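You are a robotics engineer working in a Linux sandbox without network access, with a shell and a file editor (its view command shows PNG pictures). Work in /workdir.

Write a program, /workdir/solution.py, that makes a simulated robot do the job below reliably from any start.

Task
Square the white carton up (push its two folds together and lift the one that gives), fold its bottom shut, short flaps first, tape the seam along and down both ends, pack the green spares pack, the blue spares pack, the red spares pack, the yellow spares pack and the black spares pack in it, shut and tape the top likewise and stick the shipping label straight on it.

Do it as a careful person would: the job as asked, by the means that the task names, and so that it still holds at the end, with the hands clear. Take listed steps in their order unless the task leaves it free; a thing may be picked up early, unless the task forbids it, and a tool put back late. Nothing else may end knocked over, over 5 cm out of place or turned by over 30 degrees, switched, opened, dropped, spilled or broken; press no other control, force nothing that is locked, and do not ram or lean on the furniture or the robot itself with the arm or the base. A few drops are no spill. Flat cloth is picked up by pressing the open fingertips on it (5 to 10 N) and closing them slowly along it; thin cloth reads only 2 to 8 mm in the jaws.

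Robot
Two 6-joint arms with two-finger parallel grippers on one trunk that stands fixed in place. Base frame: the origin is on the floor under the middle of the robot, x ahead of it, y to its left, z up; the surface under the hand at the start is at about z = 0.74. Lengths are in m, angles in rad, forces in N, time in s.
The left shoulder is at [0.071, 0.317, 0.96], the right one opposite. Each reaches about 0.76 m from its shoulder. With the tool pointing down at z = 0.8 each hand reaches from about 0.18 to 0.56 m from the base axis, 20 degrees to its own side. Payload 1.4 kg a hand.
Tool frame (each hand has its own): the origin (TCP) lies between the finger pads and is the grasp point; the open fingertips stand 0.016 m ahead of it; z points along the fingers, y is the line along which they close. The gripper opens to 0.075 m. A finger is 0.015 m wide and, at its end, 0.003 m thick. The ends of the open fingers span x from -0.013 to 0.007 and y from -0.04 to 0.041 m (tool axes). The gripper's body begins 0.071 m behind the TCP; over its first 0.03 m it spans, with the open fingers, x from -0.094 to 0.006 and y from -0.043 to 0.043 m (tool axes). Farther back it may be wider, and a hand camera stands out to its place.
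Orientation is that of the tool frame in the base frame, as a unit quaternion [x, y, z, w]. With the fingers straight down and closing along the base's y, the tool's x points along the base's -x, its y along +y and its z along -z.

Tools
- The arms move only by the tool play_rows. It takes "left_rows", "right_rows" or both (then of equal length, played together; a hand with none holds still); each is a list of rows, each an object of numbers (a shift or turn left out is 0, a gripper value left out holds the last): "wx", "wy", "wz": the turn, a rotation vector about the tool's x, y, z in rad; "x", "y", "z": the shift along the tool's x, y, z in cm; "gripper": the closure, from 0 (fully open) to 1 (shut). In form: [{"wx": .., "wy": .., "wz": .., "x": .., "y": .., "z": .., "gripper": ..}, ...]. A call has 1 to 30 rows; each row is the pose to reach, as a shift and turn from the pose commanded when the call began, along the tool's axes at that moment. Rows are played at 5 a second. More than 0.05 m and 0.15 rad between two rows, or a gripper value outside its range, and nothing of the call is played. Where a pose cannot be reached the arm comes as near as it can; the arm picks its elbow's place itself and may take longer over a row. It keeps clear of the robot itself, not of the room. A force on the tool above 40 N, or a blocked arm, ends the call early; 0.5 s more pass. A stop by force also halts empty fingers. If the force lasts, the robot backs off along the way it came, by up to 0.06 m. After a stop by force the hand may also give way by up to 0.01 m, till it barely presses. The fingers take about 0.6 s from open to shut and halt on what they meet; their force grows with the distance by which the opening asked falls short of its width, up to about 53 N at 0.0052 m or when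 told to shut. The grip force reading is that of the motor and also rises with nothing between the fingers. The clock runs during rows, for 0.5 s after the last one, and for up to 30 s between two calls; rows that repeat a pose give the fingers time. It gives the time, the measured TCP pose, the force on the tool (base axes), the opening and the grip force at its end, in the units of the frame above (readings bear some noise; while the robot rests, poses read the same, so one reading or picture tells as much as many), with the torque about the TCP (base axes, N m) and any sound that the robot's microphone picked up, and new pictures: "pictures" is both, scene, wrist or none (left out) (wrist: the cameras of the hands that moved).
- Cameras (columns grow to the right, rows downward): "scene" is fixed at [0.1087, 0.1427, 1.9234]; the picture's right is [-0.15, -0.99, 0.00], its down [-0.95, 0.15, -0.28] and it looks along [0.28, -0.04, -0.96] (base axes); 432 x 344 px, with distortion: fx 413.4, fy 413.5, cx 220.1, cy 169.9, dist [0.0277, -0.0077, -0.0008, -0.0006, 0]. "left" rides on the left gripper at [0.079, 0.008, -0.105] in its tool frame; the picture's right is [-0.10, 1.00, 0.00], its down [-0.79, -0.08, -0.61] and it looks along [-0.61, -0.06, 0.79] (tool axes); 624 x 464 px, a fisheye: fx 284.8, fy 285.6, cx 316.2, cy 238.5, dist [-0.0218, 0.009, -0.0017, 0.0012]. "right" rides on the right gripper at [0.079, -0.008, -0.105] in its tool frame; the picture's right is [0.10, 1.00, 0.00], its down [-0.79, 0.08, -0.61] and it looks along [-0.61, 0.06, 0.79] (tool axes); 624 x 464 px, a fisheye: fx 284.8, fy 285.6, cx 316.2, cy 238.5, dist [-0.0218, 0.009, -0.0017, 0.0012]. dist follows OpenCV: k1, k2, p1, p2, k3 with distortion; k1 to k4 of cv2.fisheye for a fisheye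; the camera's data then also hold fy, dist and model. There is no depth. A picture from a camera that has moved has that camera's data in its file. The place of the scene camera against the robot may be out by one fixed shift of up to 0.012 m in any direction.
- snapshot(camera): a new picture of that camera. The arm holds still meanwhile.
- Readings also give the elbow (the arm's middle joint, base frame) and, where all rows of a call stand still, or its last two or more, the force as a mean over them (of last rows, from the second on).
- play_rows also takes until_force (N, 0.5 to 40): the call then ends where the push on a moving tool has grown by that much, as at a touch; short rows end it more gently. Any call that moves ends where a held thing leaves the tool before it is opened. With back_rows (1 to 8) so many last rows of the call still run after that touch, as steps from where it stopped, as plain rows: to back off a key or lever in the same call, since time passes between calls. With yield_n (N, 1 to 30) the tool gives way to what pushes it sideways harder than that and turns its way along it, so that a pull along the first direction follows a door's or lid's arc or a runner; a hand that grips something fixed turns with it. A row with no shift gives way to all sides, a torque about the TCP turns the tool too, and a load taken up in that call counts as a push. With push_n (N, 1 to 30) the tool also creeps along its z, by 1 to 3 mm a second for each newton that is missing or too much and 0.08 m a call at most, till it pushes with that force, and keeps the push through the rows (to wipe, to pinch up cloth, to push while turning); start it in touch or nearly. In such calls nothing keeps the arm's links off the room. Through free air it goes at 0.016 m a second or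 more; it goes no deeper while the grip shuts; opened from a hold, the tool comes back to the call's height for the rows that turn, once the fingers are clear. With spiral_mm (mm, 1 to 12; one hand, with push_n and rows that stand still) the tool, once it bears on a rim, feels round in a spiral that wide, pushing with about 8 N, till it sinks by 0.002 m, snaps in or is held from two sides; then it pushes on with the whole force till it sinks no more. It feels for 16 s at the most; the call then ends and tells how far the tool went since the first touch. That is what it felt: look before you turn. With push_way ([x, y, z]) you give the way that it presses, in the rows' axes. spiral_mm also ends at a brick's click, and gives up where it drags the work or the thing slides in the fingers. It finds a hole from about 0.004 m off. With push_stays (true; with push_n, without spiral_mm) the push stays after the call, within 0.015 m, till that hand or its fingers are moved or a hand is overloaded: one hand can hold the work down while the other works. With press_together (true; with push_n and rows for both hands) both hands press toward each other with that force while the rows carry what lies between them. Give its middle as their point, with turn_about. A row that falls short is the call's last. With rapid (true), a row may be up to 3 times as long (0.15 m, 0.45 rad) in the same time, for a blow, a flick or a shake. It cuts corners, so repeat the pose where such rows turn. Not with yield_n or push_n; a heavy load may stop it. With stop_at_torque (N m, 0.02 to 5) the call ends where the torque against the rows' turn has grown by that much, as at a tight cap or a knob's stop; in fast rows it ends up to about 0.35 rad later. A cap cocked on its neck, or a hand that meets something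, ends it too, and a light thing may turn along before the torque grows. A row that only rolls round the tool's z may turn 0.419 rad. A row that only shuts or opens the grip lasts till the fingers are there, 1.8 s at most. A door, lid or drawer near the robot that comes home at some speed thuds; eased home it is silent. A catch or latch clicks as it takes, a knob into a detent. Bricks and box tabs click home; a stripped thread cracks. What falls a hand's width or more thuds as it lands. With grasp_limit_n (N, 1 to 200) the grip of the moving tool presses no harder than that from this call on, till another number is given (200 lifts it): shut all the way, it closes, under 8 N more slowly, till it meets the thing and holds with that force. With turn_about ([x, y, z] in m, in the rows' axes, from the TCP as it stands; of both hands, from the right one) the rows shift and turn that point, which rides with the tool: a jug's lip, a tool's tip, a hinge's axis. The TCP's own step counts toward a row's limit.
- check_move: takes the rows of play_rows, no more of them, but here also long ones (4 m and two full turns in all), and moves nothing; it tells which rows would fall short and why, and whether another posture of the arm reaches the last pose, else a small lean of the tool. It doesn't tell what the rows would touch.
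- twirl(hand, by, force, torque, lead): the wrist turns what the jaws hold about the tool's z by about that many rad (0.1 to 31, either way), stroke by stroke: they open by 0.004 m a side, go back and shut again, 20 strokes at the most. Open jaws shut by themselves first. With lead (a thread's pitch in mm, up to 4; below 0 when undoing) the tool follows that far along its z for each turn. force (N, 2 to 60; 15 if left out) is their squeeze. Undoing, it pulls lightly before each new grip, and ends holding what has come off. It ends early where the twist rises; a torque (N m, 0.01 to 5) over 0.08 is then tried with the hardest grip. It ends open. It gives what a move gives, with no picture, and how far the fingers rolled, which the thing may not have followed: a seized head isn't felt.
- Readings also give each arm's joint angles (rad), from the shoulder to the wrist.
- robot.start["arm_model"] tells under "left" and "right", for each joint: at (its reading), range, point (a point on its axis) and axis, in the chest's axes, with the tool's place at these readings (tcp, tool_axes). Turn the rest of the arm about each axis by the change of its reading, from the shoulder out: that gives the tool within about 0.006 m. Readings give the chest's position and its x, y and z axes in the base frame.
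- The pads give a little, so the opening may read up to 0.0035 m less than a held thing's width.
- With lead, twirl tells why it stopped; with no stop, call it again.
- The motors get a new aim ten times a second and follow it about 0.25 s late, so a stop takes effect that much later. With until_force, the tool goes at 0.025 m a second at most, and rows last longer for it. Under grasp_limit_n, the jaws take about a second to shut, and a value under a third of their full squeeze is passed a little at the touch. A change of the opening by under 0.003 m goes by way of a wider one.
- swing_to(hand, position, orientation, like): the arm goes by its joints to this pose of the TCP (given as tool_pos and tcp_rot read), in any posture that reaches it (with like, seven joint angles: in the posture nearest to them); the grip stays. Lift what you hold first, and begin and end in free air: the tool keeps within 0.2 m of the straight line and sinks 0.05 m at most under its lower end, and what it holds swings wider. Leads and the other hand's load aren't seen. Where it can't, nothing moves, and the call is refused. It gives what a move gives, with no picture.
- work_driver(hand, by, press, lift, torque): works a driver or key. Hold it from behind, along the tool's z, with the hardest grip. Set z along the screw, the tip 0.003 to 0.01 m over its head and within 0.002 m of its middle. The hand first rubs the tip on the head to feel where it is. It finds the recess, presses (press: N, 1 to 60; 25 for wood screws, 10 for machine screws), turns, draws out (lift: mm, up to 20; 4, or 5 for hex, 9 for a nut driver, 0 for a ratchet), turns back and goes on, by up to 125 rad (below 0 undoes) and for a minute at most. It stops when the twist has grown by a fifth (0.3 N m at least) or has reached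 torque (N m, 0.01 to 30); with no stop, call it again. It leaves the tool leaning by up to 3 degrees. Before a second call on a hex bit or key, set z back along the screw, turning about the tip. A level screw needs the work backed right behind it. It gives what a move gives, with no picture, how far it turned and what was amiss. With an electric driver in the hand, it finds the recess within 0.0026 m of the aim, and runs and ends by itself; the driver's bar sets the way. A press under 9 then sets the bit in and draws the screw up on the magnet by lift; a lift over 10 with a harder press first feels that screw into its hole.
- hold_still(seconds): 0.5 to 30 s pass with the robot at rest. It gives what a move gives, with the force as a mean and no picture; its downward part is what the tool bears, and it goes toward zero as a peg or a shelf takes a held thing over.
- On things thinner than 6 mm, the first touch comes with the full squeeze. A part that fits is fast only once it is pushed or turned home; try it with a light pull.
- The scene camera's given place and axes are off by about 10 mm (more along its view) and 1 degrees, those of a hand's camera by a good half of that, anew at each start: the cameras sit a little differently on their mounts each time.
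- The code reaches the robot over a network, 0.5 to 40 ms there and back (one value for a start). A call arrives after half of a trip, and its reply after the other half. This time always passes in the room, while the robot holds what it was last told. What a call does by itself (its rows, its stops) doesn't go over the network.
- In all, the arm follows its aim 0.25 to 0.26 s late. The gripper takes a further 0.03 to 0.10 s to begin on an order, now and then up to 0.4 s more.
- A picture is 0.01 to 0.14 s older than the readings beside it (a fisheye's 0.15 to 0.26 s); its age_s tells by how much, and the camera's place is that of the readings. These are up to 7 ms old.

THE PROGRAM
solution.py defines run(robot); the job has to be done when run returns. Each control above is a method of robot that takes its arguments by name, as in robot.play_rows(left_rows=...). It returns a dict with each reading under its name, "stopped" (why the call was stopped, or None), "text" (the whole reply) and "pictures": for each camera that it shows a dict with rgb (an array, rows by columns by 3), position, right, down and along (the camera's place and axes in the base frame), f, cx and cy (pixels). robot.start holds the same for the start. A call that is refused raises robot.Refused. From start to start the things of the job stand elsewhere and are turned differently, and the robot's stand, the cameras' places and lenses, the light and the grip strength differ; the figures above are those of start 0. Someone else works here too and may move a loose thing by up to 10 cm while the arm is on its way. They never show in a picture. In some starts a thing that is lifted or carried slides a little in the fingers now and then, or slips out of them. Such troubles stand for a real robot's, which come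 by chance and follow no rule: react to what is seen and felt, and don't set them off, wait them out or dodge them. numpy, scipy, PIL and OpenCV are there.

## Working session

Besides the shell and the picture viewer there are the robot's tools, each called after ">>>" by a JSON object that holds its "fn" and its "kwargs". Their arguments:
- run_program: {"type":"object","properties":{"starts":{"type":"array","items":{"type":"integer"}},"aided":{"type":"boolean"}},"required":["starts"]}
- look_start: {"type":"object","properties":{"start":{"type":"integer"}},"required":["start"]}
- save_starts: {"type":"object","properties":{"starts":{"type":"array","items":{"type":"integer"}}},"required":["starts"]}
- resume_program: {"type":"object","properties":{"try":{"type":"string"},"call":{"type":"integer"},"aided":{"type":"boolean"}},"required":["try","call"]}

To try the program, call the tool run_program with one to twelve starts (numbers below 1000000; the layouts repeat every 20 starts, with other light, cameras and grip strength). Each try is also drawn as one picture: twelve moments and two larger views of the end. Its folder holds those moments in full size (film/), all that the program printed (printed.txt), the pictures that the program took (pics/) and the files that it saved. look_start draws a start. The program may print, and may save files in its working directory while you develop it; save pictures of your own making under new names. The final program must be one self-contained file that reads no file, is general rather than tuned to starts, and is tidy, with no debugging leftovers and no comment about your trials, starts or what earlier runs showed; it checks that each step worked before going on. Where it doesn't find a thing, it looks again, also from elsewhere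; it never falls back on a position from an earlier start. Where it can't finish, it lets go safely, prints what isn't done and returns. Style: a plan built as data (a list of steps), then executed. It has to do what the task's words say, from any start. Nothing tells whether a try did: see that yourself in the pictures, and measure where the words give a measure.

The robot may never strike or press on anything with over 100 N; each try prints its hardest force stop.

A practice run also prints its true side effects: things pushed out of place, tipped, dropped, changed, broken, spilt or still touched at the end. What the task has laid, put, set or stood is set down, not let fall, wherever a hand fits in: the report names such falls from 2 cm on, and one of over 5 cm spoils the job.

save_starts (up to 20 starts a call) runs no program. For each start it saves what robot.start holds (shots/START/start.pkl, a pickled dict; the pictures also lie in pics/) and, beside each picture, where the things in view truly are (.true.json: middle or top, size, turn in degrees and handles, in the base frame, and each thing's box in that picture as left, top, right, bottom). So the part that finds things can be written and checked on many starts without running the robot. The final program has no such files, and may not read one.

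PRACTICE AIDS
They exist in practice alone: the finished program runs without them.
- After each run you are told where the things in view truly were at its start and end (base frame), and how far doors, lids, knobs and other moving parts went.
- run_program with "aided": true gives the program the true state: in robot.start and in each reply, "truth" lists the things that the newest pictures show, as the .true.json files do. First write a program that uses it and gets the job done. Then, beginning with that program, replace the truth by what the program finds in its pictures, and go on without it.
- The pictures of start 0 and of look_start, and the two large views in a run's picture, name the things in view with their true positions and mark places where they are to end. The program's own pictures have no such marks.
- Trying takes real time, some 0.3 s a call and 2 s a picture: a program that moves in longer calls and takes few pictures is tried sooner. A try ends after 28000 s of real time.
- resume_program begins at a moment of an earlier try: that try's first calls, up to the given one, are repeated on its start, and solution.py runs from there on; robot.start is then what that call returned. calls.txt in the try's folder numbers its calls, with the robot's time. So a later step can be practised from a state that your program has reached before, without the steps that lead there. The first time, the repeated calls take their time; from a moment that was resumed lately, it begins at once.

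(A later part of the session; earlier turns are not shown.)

```bash
cd /workdir && cat src/d_see.py src/e_world.py
```

```text
from c_cam import *
from e_world import *

CELL = 0.003
GREENNESS, WARMTH = np.float32([-0.6, 1, -0.4]), np.float32([1, 0, -1])
CARD_TINT = np.float32([0.37, 0.25, 0.33])
HUES = {"red": (0, 24), "tape": (32, 16), "yellow": (49, 16), "green": (135, 40), "blue": (212, 30)}


def near(value, width):
    return np.clip(2 - 2 * np.abs(value) / width, 0, 1)


def ramp(value, zero, one):
    return np.clip((value - zero) / (one - zero), 0, 1)


def log_colours(rgb, blur):
    return np.log(cv2.GaussianBlur(rgb.astype(np.float32), (0, 0), blur) + 2)


def table_colour(camera):
    """The colour that the bare table has in this camera: the commonest pale green at table height."""
    seen = camera.sample(grid(np.arange(0.2, 0.7, 0.005), np.arange(-0.45, 0.6, 0.005), TABLE), log_colours(camera.rgb, 1.5)).reshape(-1, 3)
    seen = seen[(seen[:, 1] > np.log(60)) & (np.abs(seen @ WARMTH + 0.07) < 0.25)]
    counts, bins = np.histogram(seen @ GREENNESS, np.arange(0.08, 0.22, 0.005))
    like = np.abs(seen @ GREENNESS - bins[np.argmax(np.convolve(counts, np.ones(5), "same"))]) < 0.02
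    return np.median(seen[like], 0)


class View(Camera):
    """A hand's picture with maps (0 to 255) of what looks like bare table, white card and so on, and of what is not hidden."""

    def __init__(self, arm, picture, table):
        super().__init__(picture, *arm.camera(arm.q))
        self.arm, self.q = arm, arm.q
        self.log = log_colours(self.rgb, 0.7) - table
        tint = cv2.GaussianBlur(self.log, (0, 0), 0.8)
        green, warm, light = tint @ GREENNESS, tint @ WARMTH, tint[..., 1]
        hue, depth, value = cv2.split(cv2.cvtColor(np.exp(self.log - CARD_TINT), cv2.COLOR_RGB2HSV))
        maps = {look: near(wrap(hue - middle, 360), width) * ramp(depth, 0.27, 0.42) * ramp(value, 0.1, 0.18) for look, (middle, width) in HUES.items()}
        maps["table"] = near(green - 0.015, 0.09) * near(warm, 0.2) * near(light + 0.15, 0.8)
        maps["card"] = near(green + 0.115, 0.085) * near(warm - 0.03, 0.25) * ramp(light, -0.5, -0.3)
        maps["black"] = ramp(value, 0.5, 0.35) * ramp(depth, 0.5, 0.35) * (1 - maps["table"])
        maps["pale"] = ramp(value, 0.5, 0.7) * ramp(depth, 0.4, 0.25) * (1 - maps["table"])
        self.maps = {look: np.uint8(255 * share) for look, share in maps.items()}
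        self.maps.update({"not " + look: 255 - self.maps[look] for look in ("table", "card", "red")})
        self.clear = cv2.erode(np.uint8(self.rgb.max(2) > 7), np.ones((3, 3)))

    def cover(self, *bodies):
        """A mask of the pixels that convex bodies, given by their corners, cover."""
        mask = np.zeros_like(self.clear)
        for corners in bodies:
            points = np.linspace(corners[:, None], corners, 9).reshape(-1, 3)
            sight = (points - self.p) @ self.R
            points = points[sight[:, 2] > 0.1 * np.linalg.norm(sight, axis=1)]
            if len(points) > 2:
                cv2.fillConvexPoly(mask, cv2.convexHull(self.pixels(points).astype(np.int32)), 1)
        return mask

    def hide(self, *bodies):
        self.clear &= ~self.cover(*bodies)

    def hide_balls(self, balls):
        for ball, distance in zip(balls, np.linalg.norm(balls[:, :3] - self.p, axis=1)):
            if (ball[:3] - self.p) @ self.R[:, 2] > 0.1 * distance:
                cv2.circle(self.clear, self.pixels(ball[:3]).astype(int).tolist(), int(self.f[0] * (ball[3] + 0.012) / distance), 0, -1)

    def shows(self, look, points):
        """How much each point of a grid looks like this (0 to 1), or nan where it is hidden."""
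        return np.where(self.sample(points, self.clear), self.sample(points, self.maps[look]) / 255, np.nan)

    def silhouette(self, corners):
        """The pairs of corners that bound a convex body in this picture."""
        d = corners - self.p
        d /= np.linalg.norm(d, axis=1)[:, None]
        d = d @ axes(d.sum(0), self.R[:, 0] + self.R[:, 1] * 0.01)
        hull = cv2.convexHull((1000 * d[:, :2] / np.maximum(d[:, 2:], 0.02)).astype(np.float32), returnPoints=False)[:, 0]
        return np.c_[hull, np.roll(hull, -1)]

    def edges(self, frame, outline, reach):
        """Where the picture shows an outline: the edges' ends (in the frame's axes) and the rays to them (camera axes)."""
        corners, inside, outside = outline
        ends = corners[self.silhouette(frame(corners))]
        counts = np.round(np.linalg.norm(ends[:, 1] - ends[:, 0], axis=1) / 0.008).astype(int)
        share = np.concatenate([(np.arange(n) + 1) / (n + 1) for n in counts])[:, None]
        ends = np.repeat(ends, counts, axis=0)
        a, b = frame(ends[:, 0]), frame(ends[:, 1])
        uv = self.pixels(a + share * (b - a))
        along = self.pixels(a + (share + 1e-3) * (b - a)) - uv
        normal = along[:, ::-1] * [1, -1] / np.linalg.norm(along, axis=1)[:, None]
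        steps = np.arange(-reach, reach + 1.0)

        def across(image, offset):
            at = (uv[:, None] + normal[:, None] * (steps + offset)[:, None]).astype(np.float32)
            return cv2.remap(image, at[..., 0], at[..., 1], cv2.INTER_LINEAR).astype(float)

        score = np.minimum(sum(across(self.maps[inside], -k) for k in (2.5, 3.5, 5)), sum(across(self.maps[outside], k) for k in (2.5, 3.5, 5))) / 765
        slope = np.linalg.norm(across(self.log, 0.7) - across(self.log, -0.7), axis=2)
        worth = (score > 0.45) * score * np.sqrt(slope) * (1 - 0.3 * (steps / reach) ** 2) * across(self.clear, 0)
        row, best = np.arange(len(uv)), np.argmax(worth[:, 1:-1], 1) + 1
        low, top, high = (slope[row, best + k] for k in (-1, 0, 1))
        found = (worth[row, best] > 0) & (top > 0.03)
        shift = steps[best] + np.clip(0.5 * (high - low) / np.maximum(2 * top - low - high, 1e-6), -1, 1)
        return ends[found], self.rays(uv + normal * shift[:, None])[found]


def search(views, pattern, low, high, yaws):
    """How well (0 to 1) the views show a pattern at the best place in an area, and that place."""
    pad = int(max(np.linalg.norm(points, axis=1).max() for *_, points in pattern) / CELL) + 2
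    xs, ys = (a + CELL * np.arange(-pad, (b - a) / CELL + pad) for a, b in zip(low, high))
    layers = {}
    for height in {height for _, height, _ in pattern}:
        cells, looks = grid(xs, ys, TABLE + height), {look for look, level, _ in pattern if level == height}
        sums, weight = dict.fromkeys(looks, 0.003), 0.01
        for view in views:
            sight, uv = cells - view.p, view.pixels(cells).astype(np.float32)
            worth = cv2.remap(view.clear, uv, None, cv2.INTER_NEAREST) * np.minimum(0.285 * sight[..., 2] / np.sum(sight ** 2, -1), 1) ** 2
            sums = {look: sums[look] + worth / 255 * cv2.remap(view.maps[look], uv, None, cv2.INTER_LINEAR) for look in looks}
            weight = weight + worth
        layers.update({(look, height): np.float32(sums[look] / weight) for look in looks})
    best = -1, None
    for yaw in yaws:
        match = 1
        for look, height, points in pattern:
            kernel = np.zeros((2 * pad + 1,) * 2, np.float32)
            np.add.at(kernel, tuple(np.round(points @ rz(yaw).T / CELL + pad).astype(int).T[:2]), 1 / len(points))
            match = match * np.maximum(cv2.matchTemplate(layers[look, height], kernel, cv2.TM_CCORR), 0) ** (1 / len(pattern))
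        i, j = np.unravel_index(np.argmax(match), match.shape)
        if match[i, j] > best[0]:
            best = match[i, j], standing(xs[i + pad], ys[j + pad], yaw)
    return best


def fit(views, things, reaches, extra=np.zeros(0), place_cameras=lambda extra: []):
    """Shift and turn things on the table, and with them any unknowns of the cameras, till their outlines match the views.

    place_cameras applies those unknowns and gives how unlikely they are. The result is, for each thing, how many points
    of its outline match.
    """
    start = np.array([[*thing.frame.p[:2], thing.frame.yaw] for thing in things])
    levels = np.array([thing.frame.p[2] for thing in things])
    values = np.r_[start.ravel(), extra]
    for reach in reaches:
        found = [(i, k, *view.edges(thing.frame, outline, reach)) for i, view in enumerate(views) for k, thing in enumerate(things) for outline in thing.outlines]
        of_view, of_thing = (np.concatenate([np.full(len(item[3]), item[n]) for item in found]) for n in (0, 1))
        ends, rays = (np.concatenate([item[n] for item in found]) for n in (2, 3))

        def misses(values):
            x, y, yaw = values[:start.size].reshape(-1, 3)[of_thing].T[..., None]
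            c, s = np.cos(yaw), np.sin(yaw)
            sight = np.stack([x + c * ends[..., 0] - s * ends[..., 1], y + s * ends[..., 0] + c * ends[..., 1], levels[of_thing, None] + ends[..., 2]], -1)
            sight -= np.array([view.p for view in views])[of_view, None]
            normal = np.cross(sight[:, 0], sight[:, 1])
            return 290 * np.einsum("ni,nij,nj->n", normal, np.array([view.R for view in views])[of_view], rays) / np.linalg.norm(normal, axis=1)

        def residuals(values, weights):
            doubts = place_cameras(values[start.size:])
            return np.r_[weights * misses(values), doubts, ((values[:start.size].reshape(-1, 3) - start) / [0.03, 0.03, 0.3]).ravel()]

        for _ in range(4):
            weights = 0.5 / np.hypot(reach / 6, misses(values))
            r = residuals(values, weights)
            J = np.array([residuals(values + step, weights) - r for step in 1e-6 * np.eye(len(values))]).T / 1e-6
            values = values - np.linalg.solve(J.T @ J, J.T @ r)
            place_cameras(values[start.size:])
        for thing, place, level in zip(things, values[:start.size].reshape(-1, 3), levels):
            thing.frame = standing(*place, level)
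    return np.bincount(of_thing, np.abs(misses(values)) < 2, len(things))
from b_body import *

HALF_WIDTH, HALF_LENGTH, HALF_DEPTH, FLAP, SKIN = 0.087, 0.122, 0.0505, 0.085, 0.002
HALF_TUBE = HALF_DEPTH + FLAP
SHORT_HINGE = -0.0035
LEFT_FOLD, RIGHT_FOLD = 0.1178, -0.286
PACKS = {"green": (0.09, 0.052, 0.04), "blue": (0.085, 0.05, 0.032), "red": (0.075, 0.045, 0.026),
         "yellow": (0.062, 0.04, 0.03), "black": (0.06, 0.036, 0.024)}
LABEL = (0.114, 0.076, 0.0)
FEEDER_TOP = 0.075
ROLL, ROLLER = np.array([0.13, 0.027, 0.029]), np.array([0.232, -0.03, 0.029])
TABLE_SIZE = np.array([0.7, 1.2])


def block(size, middle=(0, 0, 0)):
    """The eight corners of a box."""
    return (np.indices((2, 2, 2)).reshape(3, -1).T - 0.5) * size + middle


def resting(size, x=0.0, y=0.0):
    return block(size, (x, y, size[2] / 2))


def corners_of(box, margin=0.0):
    return Frame(box[:, 3], box[:, :3])(block(2 * (box[:, 4] + margin)))


def drum(middle, radius, heights, count=20):
    return np.array([middle + rz(a) @ [radius, 0, z] for a in np.arange(count) * 2 * np.pi / count for z in heights])


def grid(xs, ys, z=0.0):
    return np.stack(np.broadcast_arrays(np.asarray(xs)[:, None], ys, z), -1)


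def patch(half_x, half_y, x=0.0, y=0.0, rim=1.0):
    """Points that fill a rectangle, or a band this wide along the inside of its rim."""
    points = grid(*(np.linspace(-half, half, 1 + int(half / 0.001)) for half in (half_x, half_y))).reshape(-1, 3)
    return points[(np.abs(points[:, :2]) > [half_x - rim, half_y - rim]).any(1)] + [x, y, 0]


def ring(inner, outer, middle):
    points = patch(outer, outer)
    return points[np.abs(2 * np.linalg.norm(points, axis=1) - inner - outer) <= outer - inner] + middle * [1, 1, 0]


class Thing:
    """Something that stands on the table.

    solids are the corners of the boxes that it fills; outlines are (corners, look inside, look outside) of convex parts
    whose edges show in pictures; pattern is (look, height, points) for what shows from above, at one of its yaws (degrees).
    A thing that gets carried has a width in the jaws, and a weight that acts at its middle.
    """

    def __init__(self, solids, outlines=(), pattern=(), yaws=(), width=0.0, weight=0.0, frame=None):
        self.solids, self.outlines, self.pattern, self.yaws = solids, outlines, pattern, yaws
        self.width, self.weight, self.frame = width, weight, frame

    @property
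    def centre(self):
        return np.vstack(self.solids).mean(0)

    def boxes(self):
        return [self.frame.box(np.ptp(part, axis=0), (part.max(0) + part.min(0)) / 2) for part in self.solids]

    def balls(self):
        """Balls, in its own axes, that outline it."""
        balls = []
        for part in self.solids:
            radius = np.clip(np.ptp(part, axis=0).min() / 2, 0.002, 0.016)
            steps = [np.linspace(a + radius, b - radius, 1 + int((b - a) / 0.033)) for a, b in zip(part.min(0), part.max(0))]
            balls += [[*middle, radius] for middle in product(*steps)]
        return np.array(balls)

    def moved(self, frame):
        return Thing(self.solids, self.outlines, frame=frame)


def make_pack(colour):
    length, width, height = PACKS[colour]
    shape = resting(PACKS[colour])
    return Thing([shape], [(shape, "not table", "table")],
                 [(colour, height, patch(length / 2, width / 2, rim=0.005)), ("pale", height, patch(length / 2 - 0.008, width / 2 - 0.008)),
                  ("table", height / 2, patch(length / 2 + 0.025, width / 2 + 0.025, rim=0.012))], range(0, 180, 8), width, 0.7)


def make_gun():
    """The tape gun lying on its side, x along the handle from the handle's middle."""
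    handle = block((0.124, 0.023, 0.032), (0, 0, ROLL[2]))
    roll = [block(size, ROLL) for size in ((0.106, 0.06, 0.056), (0.06, 0.106, 0.056))]
    return Thing([handle, *roll, block((0.07, 0.036, 0.056), ROLLER + [-0.021, 0.004, 0])],
                 [(handle, "red", "not red"), (drum(ROLL, 0.053, (-0.024, 0.024)), "tape", "table")],
                 [("red", 0.045, patch(0.055, 0.008)), ("tape", 0.054, ring(0.039, 0.05, ROLL)), ("red", 0.055, ring(0, 0.033, ROLL))],
                 range(0, 360, 8), 0.023, 3.8)


def make_feeder():
    """The label feeder, x along the offered label from that label's middle and away from its free end."""
    label = block(LABEL, (0, 0, FEEDER_TOP))
    return Thing([resting((0.118, 0.12, FEEDER_TOP), 0.027), label], [(label, "card", "not card")],
                 [("pale", FEEDER_TOP, patch(0.055, 0.036, rim=0.006)), ("black", FEEDER_TOP, patch(0.008, 0.05, 0.07)),
                  ("black", FEEDER_TOP, np.r_[patch(0.04, 0.006, 0.02, 0.048), patch(0.04, 0.006, 0.02, -0.048)]),
                  ("pale", FEEDER_TOP, patch(0.008, 0.034, -0.046))], range(-72, 73, 6))


def make_sheet():
    """The instruction sheet that leans back on its stand, from the middle of its foot."""
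    steps = [resting((0.2 - 0.025 * k, 0.43, 0.045 * (k + 1)), 0.1 + 0.0125 * k) for k in range(6)]
    face = np.array([[0.15 * k, y, 0.003 + 0.255 * k] for y in (-0.21, 0.21) for k in (0, 1)])
    return Thing(steps, [(face, "card", "table")],
                 [("card", 0, patch(0.008, 0.2, 0.012)), ("table", 0, patch(0.008, 0.2, -0.012))]
                 + [("table", 0, patch(0.01, 0.02, 0, y)) for y in (-0.24, 0.24)], range(-21, 22, 3))


def make_table():
    """The table from its near right corner, with the wall that may stand at its right end."""
    return Thing([block((2.0, 0.2, 2.0), (0.3, -0.1, 0))], [],
                 [("table", 0, patch(0.012, 0.4, 0.014, 0.4)), ("not table", 0, patch(0.012, 0.4, -0.014, 0.4)),
                  ("table", 0, patch(0.25, 0.012, 0.25, 0.014)), ("not table", 0, patch(0.25, 0.012, 0.25, -0.014))], range(-4, 5, 2))


UNSEEN = Thing([resting((1.0, 2.0, 0.08), 0.6), resting((0.5, 2.0, 0.3), 0.8), block((2.0, 0.2, 2.0), (0.5, -0.57, 0))], frame=standing(0, 0, 0))
FLAP_WAYS = {"far": X, "near": -X, "left": Y, "right": -Y}


class Carton(Thing):
    """The carton; its frame lies on the table under its body's middle, y along its long side.

    Its stance is flat, tube (lying, both ends open), on flaps (bottom up), on side (bottom shut) or upright; slant is
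    the angle of a tube's end walls; flaps holds the angles, in degrees, of the flaps that are uppermost.
    """

    def __init__(self, frame, stance="flat", slant=90, shut=0):
        self.frame, self.stance, self.slant = frame, stance, slant
        self.flaps = dict.fromkeys(FLAP_WAYS, shut) if stance in ("on flaps", "upright") else {}
        self.hollow = False

    @property
    def solids(self):
        width, length = 2 * (HALF_WIDTH + SKIN), 2 * (HALF_LENGTH + SKIN)
        if self.stance == "flat":
            section = [(LEFT_FOLD, 0), (LEFT_FOLD, 0.0078), (-0.05, 0.0137), (RIGHT_FOLD, 0.0137), (RIGHT_FOLD, 0.006), (-0.12, 0)]
            return [np.array([[x, y, z] for x in (-HALF_TUBE, HALF_TUBE) for y, z in section])]
        if self.stance == "tube":
            return [resting((2 * HALF_TUBE, length, width)) @ np.array([X, Y, [0, -np.cos(rad(self.slant)), np.sin(rad(self.slant))]])]
        if self.stance == "on side":
            return [resting((HALF_TUBE + HALF_DEPTH + SKIN, length, width), (SKIN - FLAP) / 2)]
        return [resting((width, length, self.top.p[2] - TABLE + SKIN))]

    @property
    def outlines(self):
        return [(self.solids[0], "card", "table")]

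    @property
    def middle(self):
        return self.frame.then(UP * {"on flaps": HALF_TUBE + 0.0005, "upright": HALF_DEPTH + SKIN}.get(self.stance, HALF_WIDTH + SKIN))

    @property
    def top(self):
        """A frame between the hinges of the upper long flaps."""
        return self.middle.then(UP * HALF_DEPTH)

    def flap_boxes(self):
        boxes = []
        for name, angle in self.flaps.items():
            way = FLAP_WAYS[name]
            out, half = (HALF_WIDTH, HALF_LENGTH) if way[0] else (HALF_LENGTH, HALF_WIDTH)
            hinge = self.top.then(way * out, axes(UP, way) @ ry(-rad(angle)))
            boxes.append(hinge.box((2 * SKIN, 2 * half, FLAP), UP * FLAP / 2))
        return boxes

    def boxes(self):
        if not self.hollow:
            return super().boxes() + self.flap_boxes()
        height = self.top.p[2] - TABLE + FLAP
        return [self.frame.box(np.where(way, 0.02, [0.2, 0.27, height]), way * [HALF_WIDTH + 0.008, HALF_LENGTH + 0.008, 0] + UP * height / 2)
                for way in FLAP_WAYS.values()]


FLAT_MIDDLE = (LEFT_FOLD + RIGHT_FOLD) / 2
FLAT_PATTERN = [("card", 0.01, patch(0.133, 0.2, rim=0.04)), ("not card", 0.0, patch(0.16, 0.227, rim=0.022))]
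```

```bash
cd /workdir && cat src/f_plan.py src/g_eyes.py
```

```text
from b_rig import *
from e_world import *
from scipy.sparse.csgraph import dijkstra

LEVER = np.array([0.45, 0.45, 0.35, 0.25, 0.2, 0.12])
ROOMY, TIGHT = 0.025, -0.008
FINGERS, PALM_END = slice(12, 32), 44


class Planner:
    """Finds poses and ways that are within reach and clear of the robot and of the things on the table."""

    def __init__(self, rig, things):
        self.rig, self.things = rig, things
        self.dice = np.random.default_rng(0)

    def outline(self, arm, q, width=None, burden=None):
        tool = np.r_[hand_balls(arm.width if width is None else width), arm.burden if burden is None else burden]
        return arm_balls(arm.hand, q + arm.errors[:6], tool) + [*arm.errors[6:9], 0]

    def posed(self, arm, goal=None, **shape):
        return self.outline(arm, arm.motors(goal or arm.goal)[0], **shape)

    def gauge(self, arm, touch=(), things=None, partner=None, **shape):
        """A function that gives the arm's least gap at given motor angles; fingers and load may touch the named things."""
        things = self.things if things is None else things
        hard = np.array(TRUNK + [box for name, thing in things.items() if name not in touch for box in thing.boxes()])
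        soft = np.array([box for name in touch if name in things for box in things[name].boxes()])
        if partner is None:
            partner = self.posed(self.rig.other(arm))

        def gap(q):
            balls = self.outline(arm, q, **shape)
            body = np.delete(balls[:PALM_END], FINGERS, 0)[2:]
            above = balls[:, 2] - balls[:, 3] - TABLE
            least = min(box_gaps(balls[2:], hard).min(), above.min() + (ROOMY if touch else 0), above[FINGERS.stop:PALM_END].min(),
                        ball_gaps(balls[FINGERS.start:], balls[:7]).min() + 0.01)
            if len(soft):
                least = min(least, box_gaps(body, soft).min())
            return min(least, ball_gaps(balls, partner).min()) if len(partner) else least
        return gap

    def rate(self, arm, goals, gap, beat=-1.0):
        """The least room, in metres, that these goals leave to joint limits and obstacles."""
        least, angles = ROOMY, []
        for goal in goals:
            q, margin = arm.motors(goal)
            least = min(least, 0.15 * margin)
            if least <= beat:
                return least
            angles.append(q)
        for q in angles:
            least = min(least, gap(q))
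            if least <= beat:
                break
        return least

    def best(self, arm, options, goals_for, beat=-1.0, **scene):
        """The room left by the option whose goals leave the most, and that option; earlier ones are preferred."""
        gap, choice = self.gauge(arm, **scene), None
        for option in options:
            room = self.rate(arm, goals_for(*option), gap, beat + 0.001)
            if room > beat + 0.001:
                beat, choice = room, option
                if room >= ROOMY - 0.001:
                    break
        return beat, choice

    def choose(self, arm, what, options, goals_for, **scene):
        room, choice = self.best(arm, options, goals_for, TIGHT, **scene)
        if choice is None:
            raise Trouble(f"the {arm.hand} hand has no room to {what}")
        return choice

    def route(self, arm, goal, **scene):
        """Goals that take the arm by its joints to a goal, round whatever is in the way."""
        gap = self.gauge(arm, width=max(arm.width, opening(goal.grip)) if goal.grip is not None else None, **scene)
        ends = np.array([arm.motors(arm.goal)[0], arm.motors(goal)[0]])
        slack = np.array([gap(q) for q in ends])

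        def free(q):
            return gap(q) > min(ROOMY, *(slack + 0.1 * np.linalg.norm((ends - q) * LEVER, axis=1))) - 0.004

        def passable(a, b):
            steps = np.linspace(a, b, 3 + int(np.linalg.norm((b - a) * LEVER) / 0.02))[1:-1]
            return all(map(free, steps[self.dice.permutation(len(steps))]))

        nodes, verdicts = list(ends), {}
        for count in (0, 40, 80, 160):
            for _ in range(count):
                end = (arm.goal, goal)[self.dice.integers(2)]
                q = arm.motors(end.but(UP * self.dice.uniform(0, 0.2) - end.R[:, 2] * self.dice.uniform(0, 0.08) + self.dice.normal(0, 0.03, 3)))[0]
                q = q + self.dice.integers(2) * (self.dice.random(6) * (ends[self.dice.integers(2)] - q) + self.dice.normal(0, count / 300, 6))
                q = np.clip(q, Q_LOW + 0.08, Q_HIGH - 0.08)
                if free(q) and np.allclose(arm.motors(Goal(*arm.pose(q)))[0], q):
                    nodes.append(q)
            cost = np.linalg.norm((np.array(nodes)[:, None] - nodes) * LEVER, axis=2) + 0.02
            while True:
                for (i, j), verdict in verdicts.items():
                    cost[i, j] = cost[j, i] = cost[i, j] * verdict
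                before = dijkstra(cost, indices=1, return_predecessors=True)[1]
                if before[0] < 0:
                    break
                path = [0]
                while path[-1] != 1:
                    leg = tuple(sorted((path[-1], before[path[-1]])))
                    if leg not in verdicts:
                        verdicts[leg] = passable(nodes[leg[0]], nodes[leg[1]])
                    if not verdicts[leg]:
                        break
                    path.append(before[path[-1]])
                else:
                    return [Goal(*arm.pose(nodes[k])) for k in path[1:-1]] + [goal]
        raise Trouble(f"the {arm.hand} hand finds no clear way to {goal.spot.round(3)}")

    def go(self, goals, rest=0, speed=0.22, **scene):
        """Take the arms to their goals through free air: together if that is clear, else one after the other."""
        pace = dict(speed=speed, spin=0.72, by_joints=True, rest=rest)
        if len(goals) == 2:
            ways = {arm: self.route(arm, goal, partner=(), **scene) for arm, goal in goals.items()}
            legs = max(map(len, ways.values()))
            tracks = []
            for arm, way in ways.items():
                angles = [arm.motors(goal)[0] for goal in [arm.goal] + way + way[-1:] * (legs - len(way))]
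                tracks.append([self.outline(arm, q) for a, b in zip(angles, angles[1:]) for q in np.linspace(a, b, 16)])
            gaps = [ball_gaps(*pair).min() for pair in zip(*tracks)]
            if min(gaps) > min(ROOMY, gaps[0], gaps[-1]) - 0.002:
                return self.rig.move(ways, **pace)
            if ball_gaps(tracks[0][-1], tracks[1][0]).min() < ball_gaps(tracks[0][0], tracks[1][-1]).min():
                goals = dict(reversed(goals.items()))
        for arm, goal in goals.items():
            self.rig.move({arm: self.route(arm, goal, **scene)}, **pace)

    def viewpoint(self, arm, target, distance, slope, swing, roll=0):
        """The goal that has the hand's camera look at a target, which shows a little above the fingers."""
        x, y = (target - arm_base(arm.hand))[:2]
        sight = rz(np.arctan2(y, x) - arm.side * rad(swing)) @ ry(rad(slope)) @ axes(X, -Y) @ rz(arm.side * rad(roll))
        return Goal(target - sight[:, 2] * distance, sight @ rx(-0.25) @ arm.eye[1].T, arm.eye[0])

    def varied_views(self, arm, target, count):
        """Clear viewpoints that differ as much as may be in the joints, in an order that is short to travel."""
        gap = self.gauge(arm)
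        goals = [self.viewpoint(arm, target, *option) for option in product((0.34, 0.42), (42, 55, 70), (-30, 0, 30, 60), (-80, -40, 0, 40, 80))]
        goals = [goal for goal in goals if self.rate(arm, [goal], gap, 0.02) > 0.02]
        angles = np.array([arm.motors(goal)[0] for goal in [arm.goal] + goals]) * [1, 1, 1, 1, 1.3, 0.8]
        apart = np.linalg.norm(angles[:, None] - angles, axis=2)
        chosen, tour = [0], [0]
        while len(chosen) <= count:
            chosen.append(np.argmax(apart[chosen].min(0)))
        while len(tour) < len(set(chosen)):
            tour.append(min(set(chosen) - set(tour), key=apart[tour[-1]].__getitem__))
        return [goals[k - 1] for k in tour[1:]]


def at_rest(arm):
    return Goal([0.27, 0.33 * arm.side, 0.99], rz(-arm.side * 0.8) @ DOWN)
from d_see import *
from f_plan import *
from copy import copy

USUAL_ERRORS = np.r_[0.006, 0.01, 0.012, 0.06, 0.025, 0.04, [0.02] * 3, [0.006] * 3, [0.01] * 3]
TIP_CORNERS = np.array([[0.0058, side * 0.039, 0.0155] for side in (-1, 1)])
WIDE, CLOSE = (40, 28, 18, 10, 6, 4), (12, 7, 4)


class Eyes:
    """Looks with the hands' cameras and keeps the places of the things up to date."""

    def __init__(self, planner):
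        self.planner, self.rig, self.things = planner, planner.rig, planner.things
        self.table_colours = {}

    def view(self, arm):
        """A new picture by this hand, with the robot masked out."""
        picture = self.rig.robot.snapshot(camera=arm.hand)["pictures"][arm.hand]
        if arm not in self.table_colours:
            self.table_colours[arm] = table_colour(Camera(picture, *arm.camera(arm.q)))
        view = View(arm, picture, self.table_colours[arm])
        own, other = (self.planner.outline(each, each.q) for each in (arm, self.rig.other(arm)))
        view.hide_balls(np.r_[own[:7], other])
        view.hide(corners_of(TRUNK[0]))
        for part in (*np.split(own[FINGERS], 2), own[FINGERS.stop:][:6]):
            view.hide((part[:, None, :3] + (part[:, None, 3:] + 0.003) * np.r_[np.eye(3), -np.eye(3)]).reshape(-1, 3))
        return view

    def look(self, arms, target, distance=0.32, slope=55, swing=0):
        """Views of a point from about this far, this steeply and this much from the hand's own side."""
        changes = sorted(product((0, 1, 2, -1), (0, 1, -1, 2), (0, 1, -1, 2, -2), (0, 2, -2)), key=np.linalg.norm)
        options = [(distance + 0.04 * d, slope + 10 * s, swing + 20 * w, 20 * r) for d, s, w, r in changes]
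        goals, partner = {}, () if len(arms) == 2 else None
        for arm in arms:
            aim = lambda *option: [self.planner.viewpoint(arm, target, *option)]
            goals[arm] = aim(*self.planner.choose(arm, "look", options, aim, partner=partner))[0]
            partner = self.planner.posed(arm, goals[arm])
        self.planner.go(goals, rest=2)
        return [self.view(arm) for arm in arms]

    def fingertips(self, views):
        """The pixels of a hand's open fingertips: the ends of what stays dark in all of its views."""
        light = np.percentile([view.log[..., 1] for view in views], 70, axis=0)
        tips = []
        for u, v in views[0].pixels(Frame(*views[0].arm.pose(views[0].q))(TIP_CORNERS)).astype(int) - 35:
            rows, columns = np.nonzero(cv2.resize(light[v:v + 70, u:u + 70], None, fx=4, fy=4, interpolation=cv2.INTER_CUBIC) < -0.45)
            if not len(rows):
                raise Trouble("a fingertip does not show in its hand's pictures")
            tips.append([u + (columns[rows < rows.min() + 6].mean() - 1.5) / 4, v + (rows.min() - 1.5) / 4])
        return np.array(tips)

    def calibrate(self, views, things, reaches):
        """Find how each arm's readings and camera are off, from varied views of the same things."""
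        own = {arm: [view for view in views if view.arm is arm] for arm in self.rig.arms}
        tips = {arm: self.fingertips(own[arm]) for arm in own}
        middles = {arm: arm_base(arm.hand) + [0.3, 0, -0.15] for arm in own}

        def place_cameras(errors):
            doubts = []
            for arm, arm_errors in zip(own, np.split(errors, 2)):
                arm.errors = arm_errors
                for view in own[arm]:
                    view.p, view.R = arm.camera(view.q)
                doubts += [arm.errors / USUAL_ERRORS, (view.pixels(Frame(*arm.pose(view.q))(TIP_CORNERS)) - tips[arm]).ravel() / 0.6,
                           (arm.pose(joints_for(arm.hand, middles[arm], DOWN)[0])[0] - middles[arm]) / 0.002]
            return np.concatenate(doubts)

        matches = fit(views, things, reaches, np.concatenate([arm.errors for arm in own]), place_cameras)
        for arm in own:
            arm.goal = Goal(*arm.pose(arm.aim))
        return matches

    def spot(self, thing, views, low, high, yaws=None):
        """Place a thing where the views show it within an area; tells whether they do."""
        match, frame = search(views, thing.pattern, low, high, rad(thing.yaws if yaws is None else yaws))
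        seen = thing.moved(frame)
        if match < 0.48 or thing.outlines and fit(views, [seen], CLOSE)[0] < 8:
            return False
        thing.frame = seen.frame
        return True

    def find(self, arm, name):
        """Look for a thing round its last place, from one side after another."""
        thing = self.things[name]
        for distance, slope, swing, within in ((0.28, 65, 0, 0.13), (0.38, 60, 40, 0.25), (0.4, 55, -30, 0.4)):
            views = self.look([arm], thing.frame(thing.centre), distance, slope, swing)
            if self.spot(thing, views, thing.frame.p[:2] - within, thing.frame.p[:2] + within):
                return
        raise Trouble(f"the {name} is not to be seen")

    def confirm(self, arm, name):
        """See from where the hand is that a thing is still there, and exactly where."""
        thing = self.things[name]
        if not self.spot(thing, [self.view(arm)], thing.frame.p[:2] - 0.015, thing.frame.p[:2] + 0.015, np.degrees(thing.frame.yaw) + np.arange(-12, 13, 4)):
            self.find(arm, name)
            raise Trouble(f"the {name} was not where it had been")

    def misfit(self, views):
        """How much of the views contradicts the carton's supposed shape: table seen in it, and card seen beside it."""
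        filled = [corners_of(box, 0.012) for name, thing in self.things.items() if name != "table" for box in thing.boxes()]
        table_top = self.things["table"].frame(block([*(TABLE_SIZE - 0.08), 0], [*TABLE_SIZE / 2, 0]))
        carton, wrong, area = self.things["carton"], 0, 1
        for view in views:
            inside = view.cover(carton.frame(carton.solids[0])) & view.clear
            beside = view.cover(table_top) & view.cover(carton.frame(resting((0.5, 0.7, 0.3)))) & ~view.cover(*filled) & view.clear
            wrong += np.sum(inside & (view.maps["table"] > 127)) + np.sum(beside & (view.maps["card"] > 127))
            area += np.sum(inside)
        return wrong / area

    def match_carton(self, views, shifts=((0, 0),)):
        """Fit the carton to the views, from its last place or places round it; tells whether it matches them."""
        carton = self.things["carton"]
        last = carton.frame
        for shift in shifts:
            carton.frame = last.then([*shift, 0])
            for reaches in (WIDE, CLOSE):
                masked = [copy(view) for view in views]
                for view in masked:
                    view.clear = view.clear & ~view.cover(*(corners_of(box, 0.008) for box in carton.flap_boxes() if abs(box[2, 2]) > 0.1))
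                matches = fit(masked, [carton], reaches)[0]
            if matches >= 15 * len(views) and self.misfit(views) < 0.06:
                return True
        carton.frame = last
        return False

    def find_carton(self, arms=None, others=()):
        """Look at the carton from one side after another, till it is found as supposed or as one of the others; gives the views."""
        supposed = self.things["carton"]
        round_about = sorted(product((0, -0.07, 0.07), repeat=2), key=np.linalg.norm)
        for distance, slope, swing in ((0.36, 50, 15), (0.42, 55, 35), (0.42, 60, -10)):
            views = self.look(arms or self.rig.arms, supposed.frame(supposed.centre), distance, slope, swing)
            for shifts, carton in product((round_about[:1], round_about[1:]), (supposed, *others)):
                self.things["carton"] = carton
                if self.match_carton(views, shifts):
                    return views
            self.things["carton"] = supposed
        raise Trouble(f"the carton is not to be seen as it should be ({supposed.stance})")

    def confirm_carton(self, *arms):
        """See from where the hands are that the carton is still there."""
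        if self.misfit([self.view(arm) for arm in arms]) > 0.06:
            raise Trouble("the carton was not where it had been")
```

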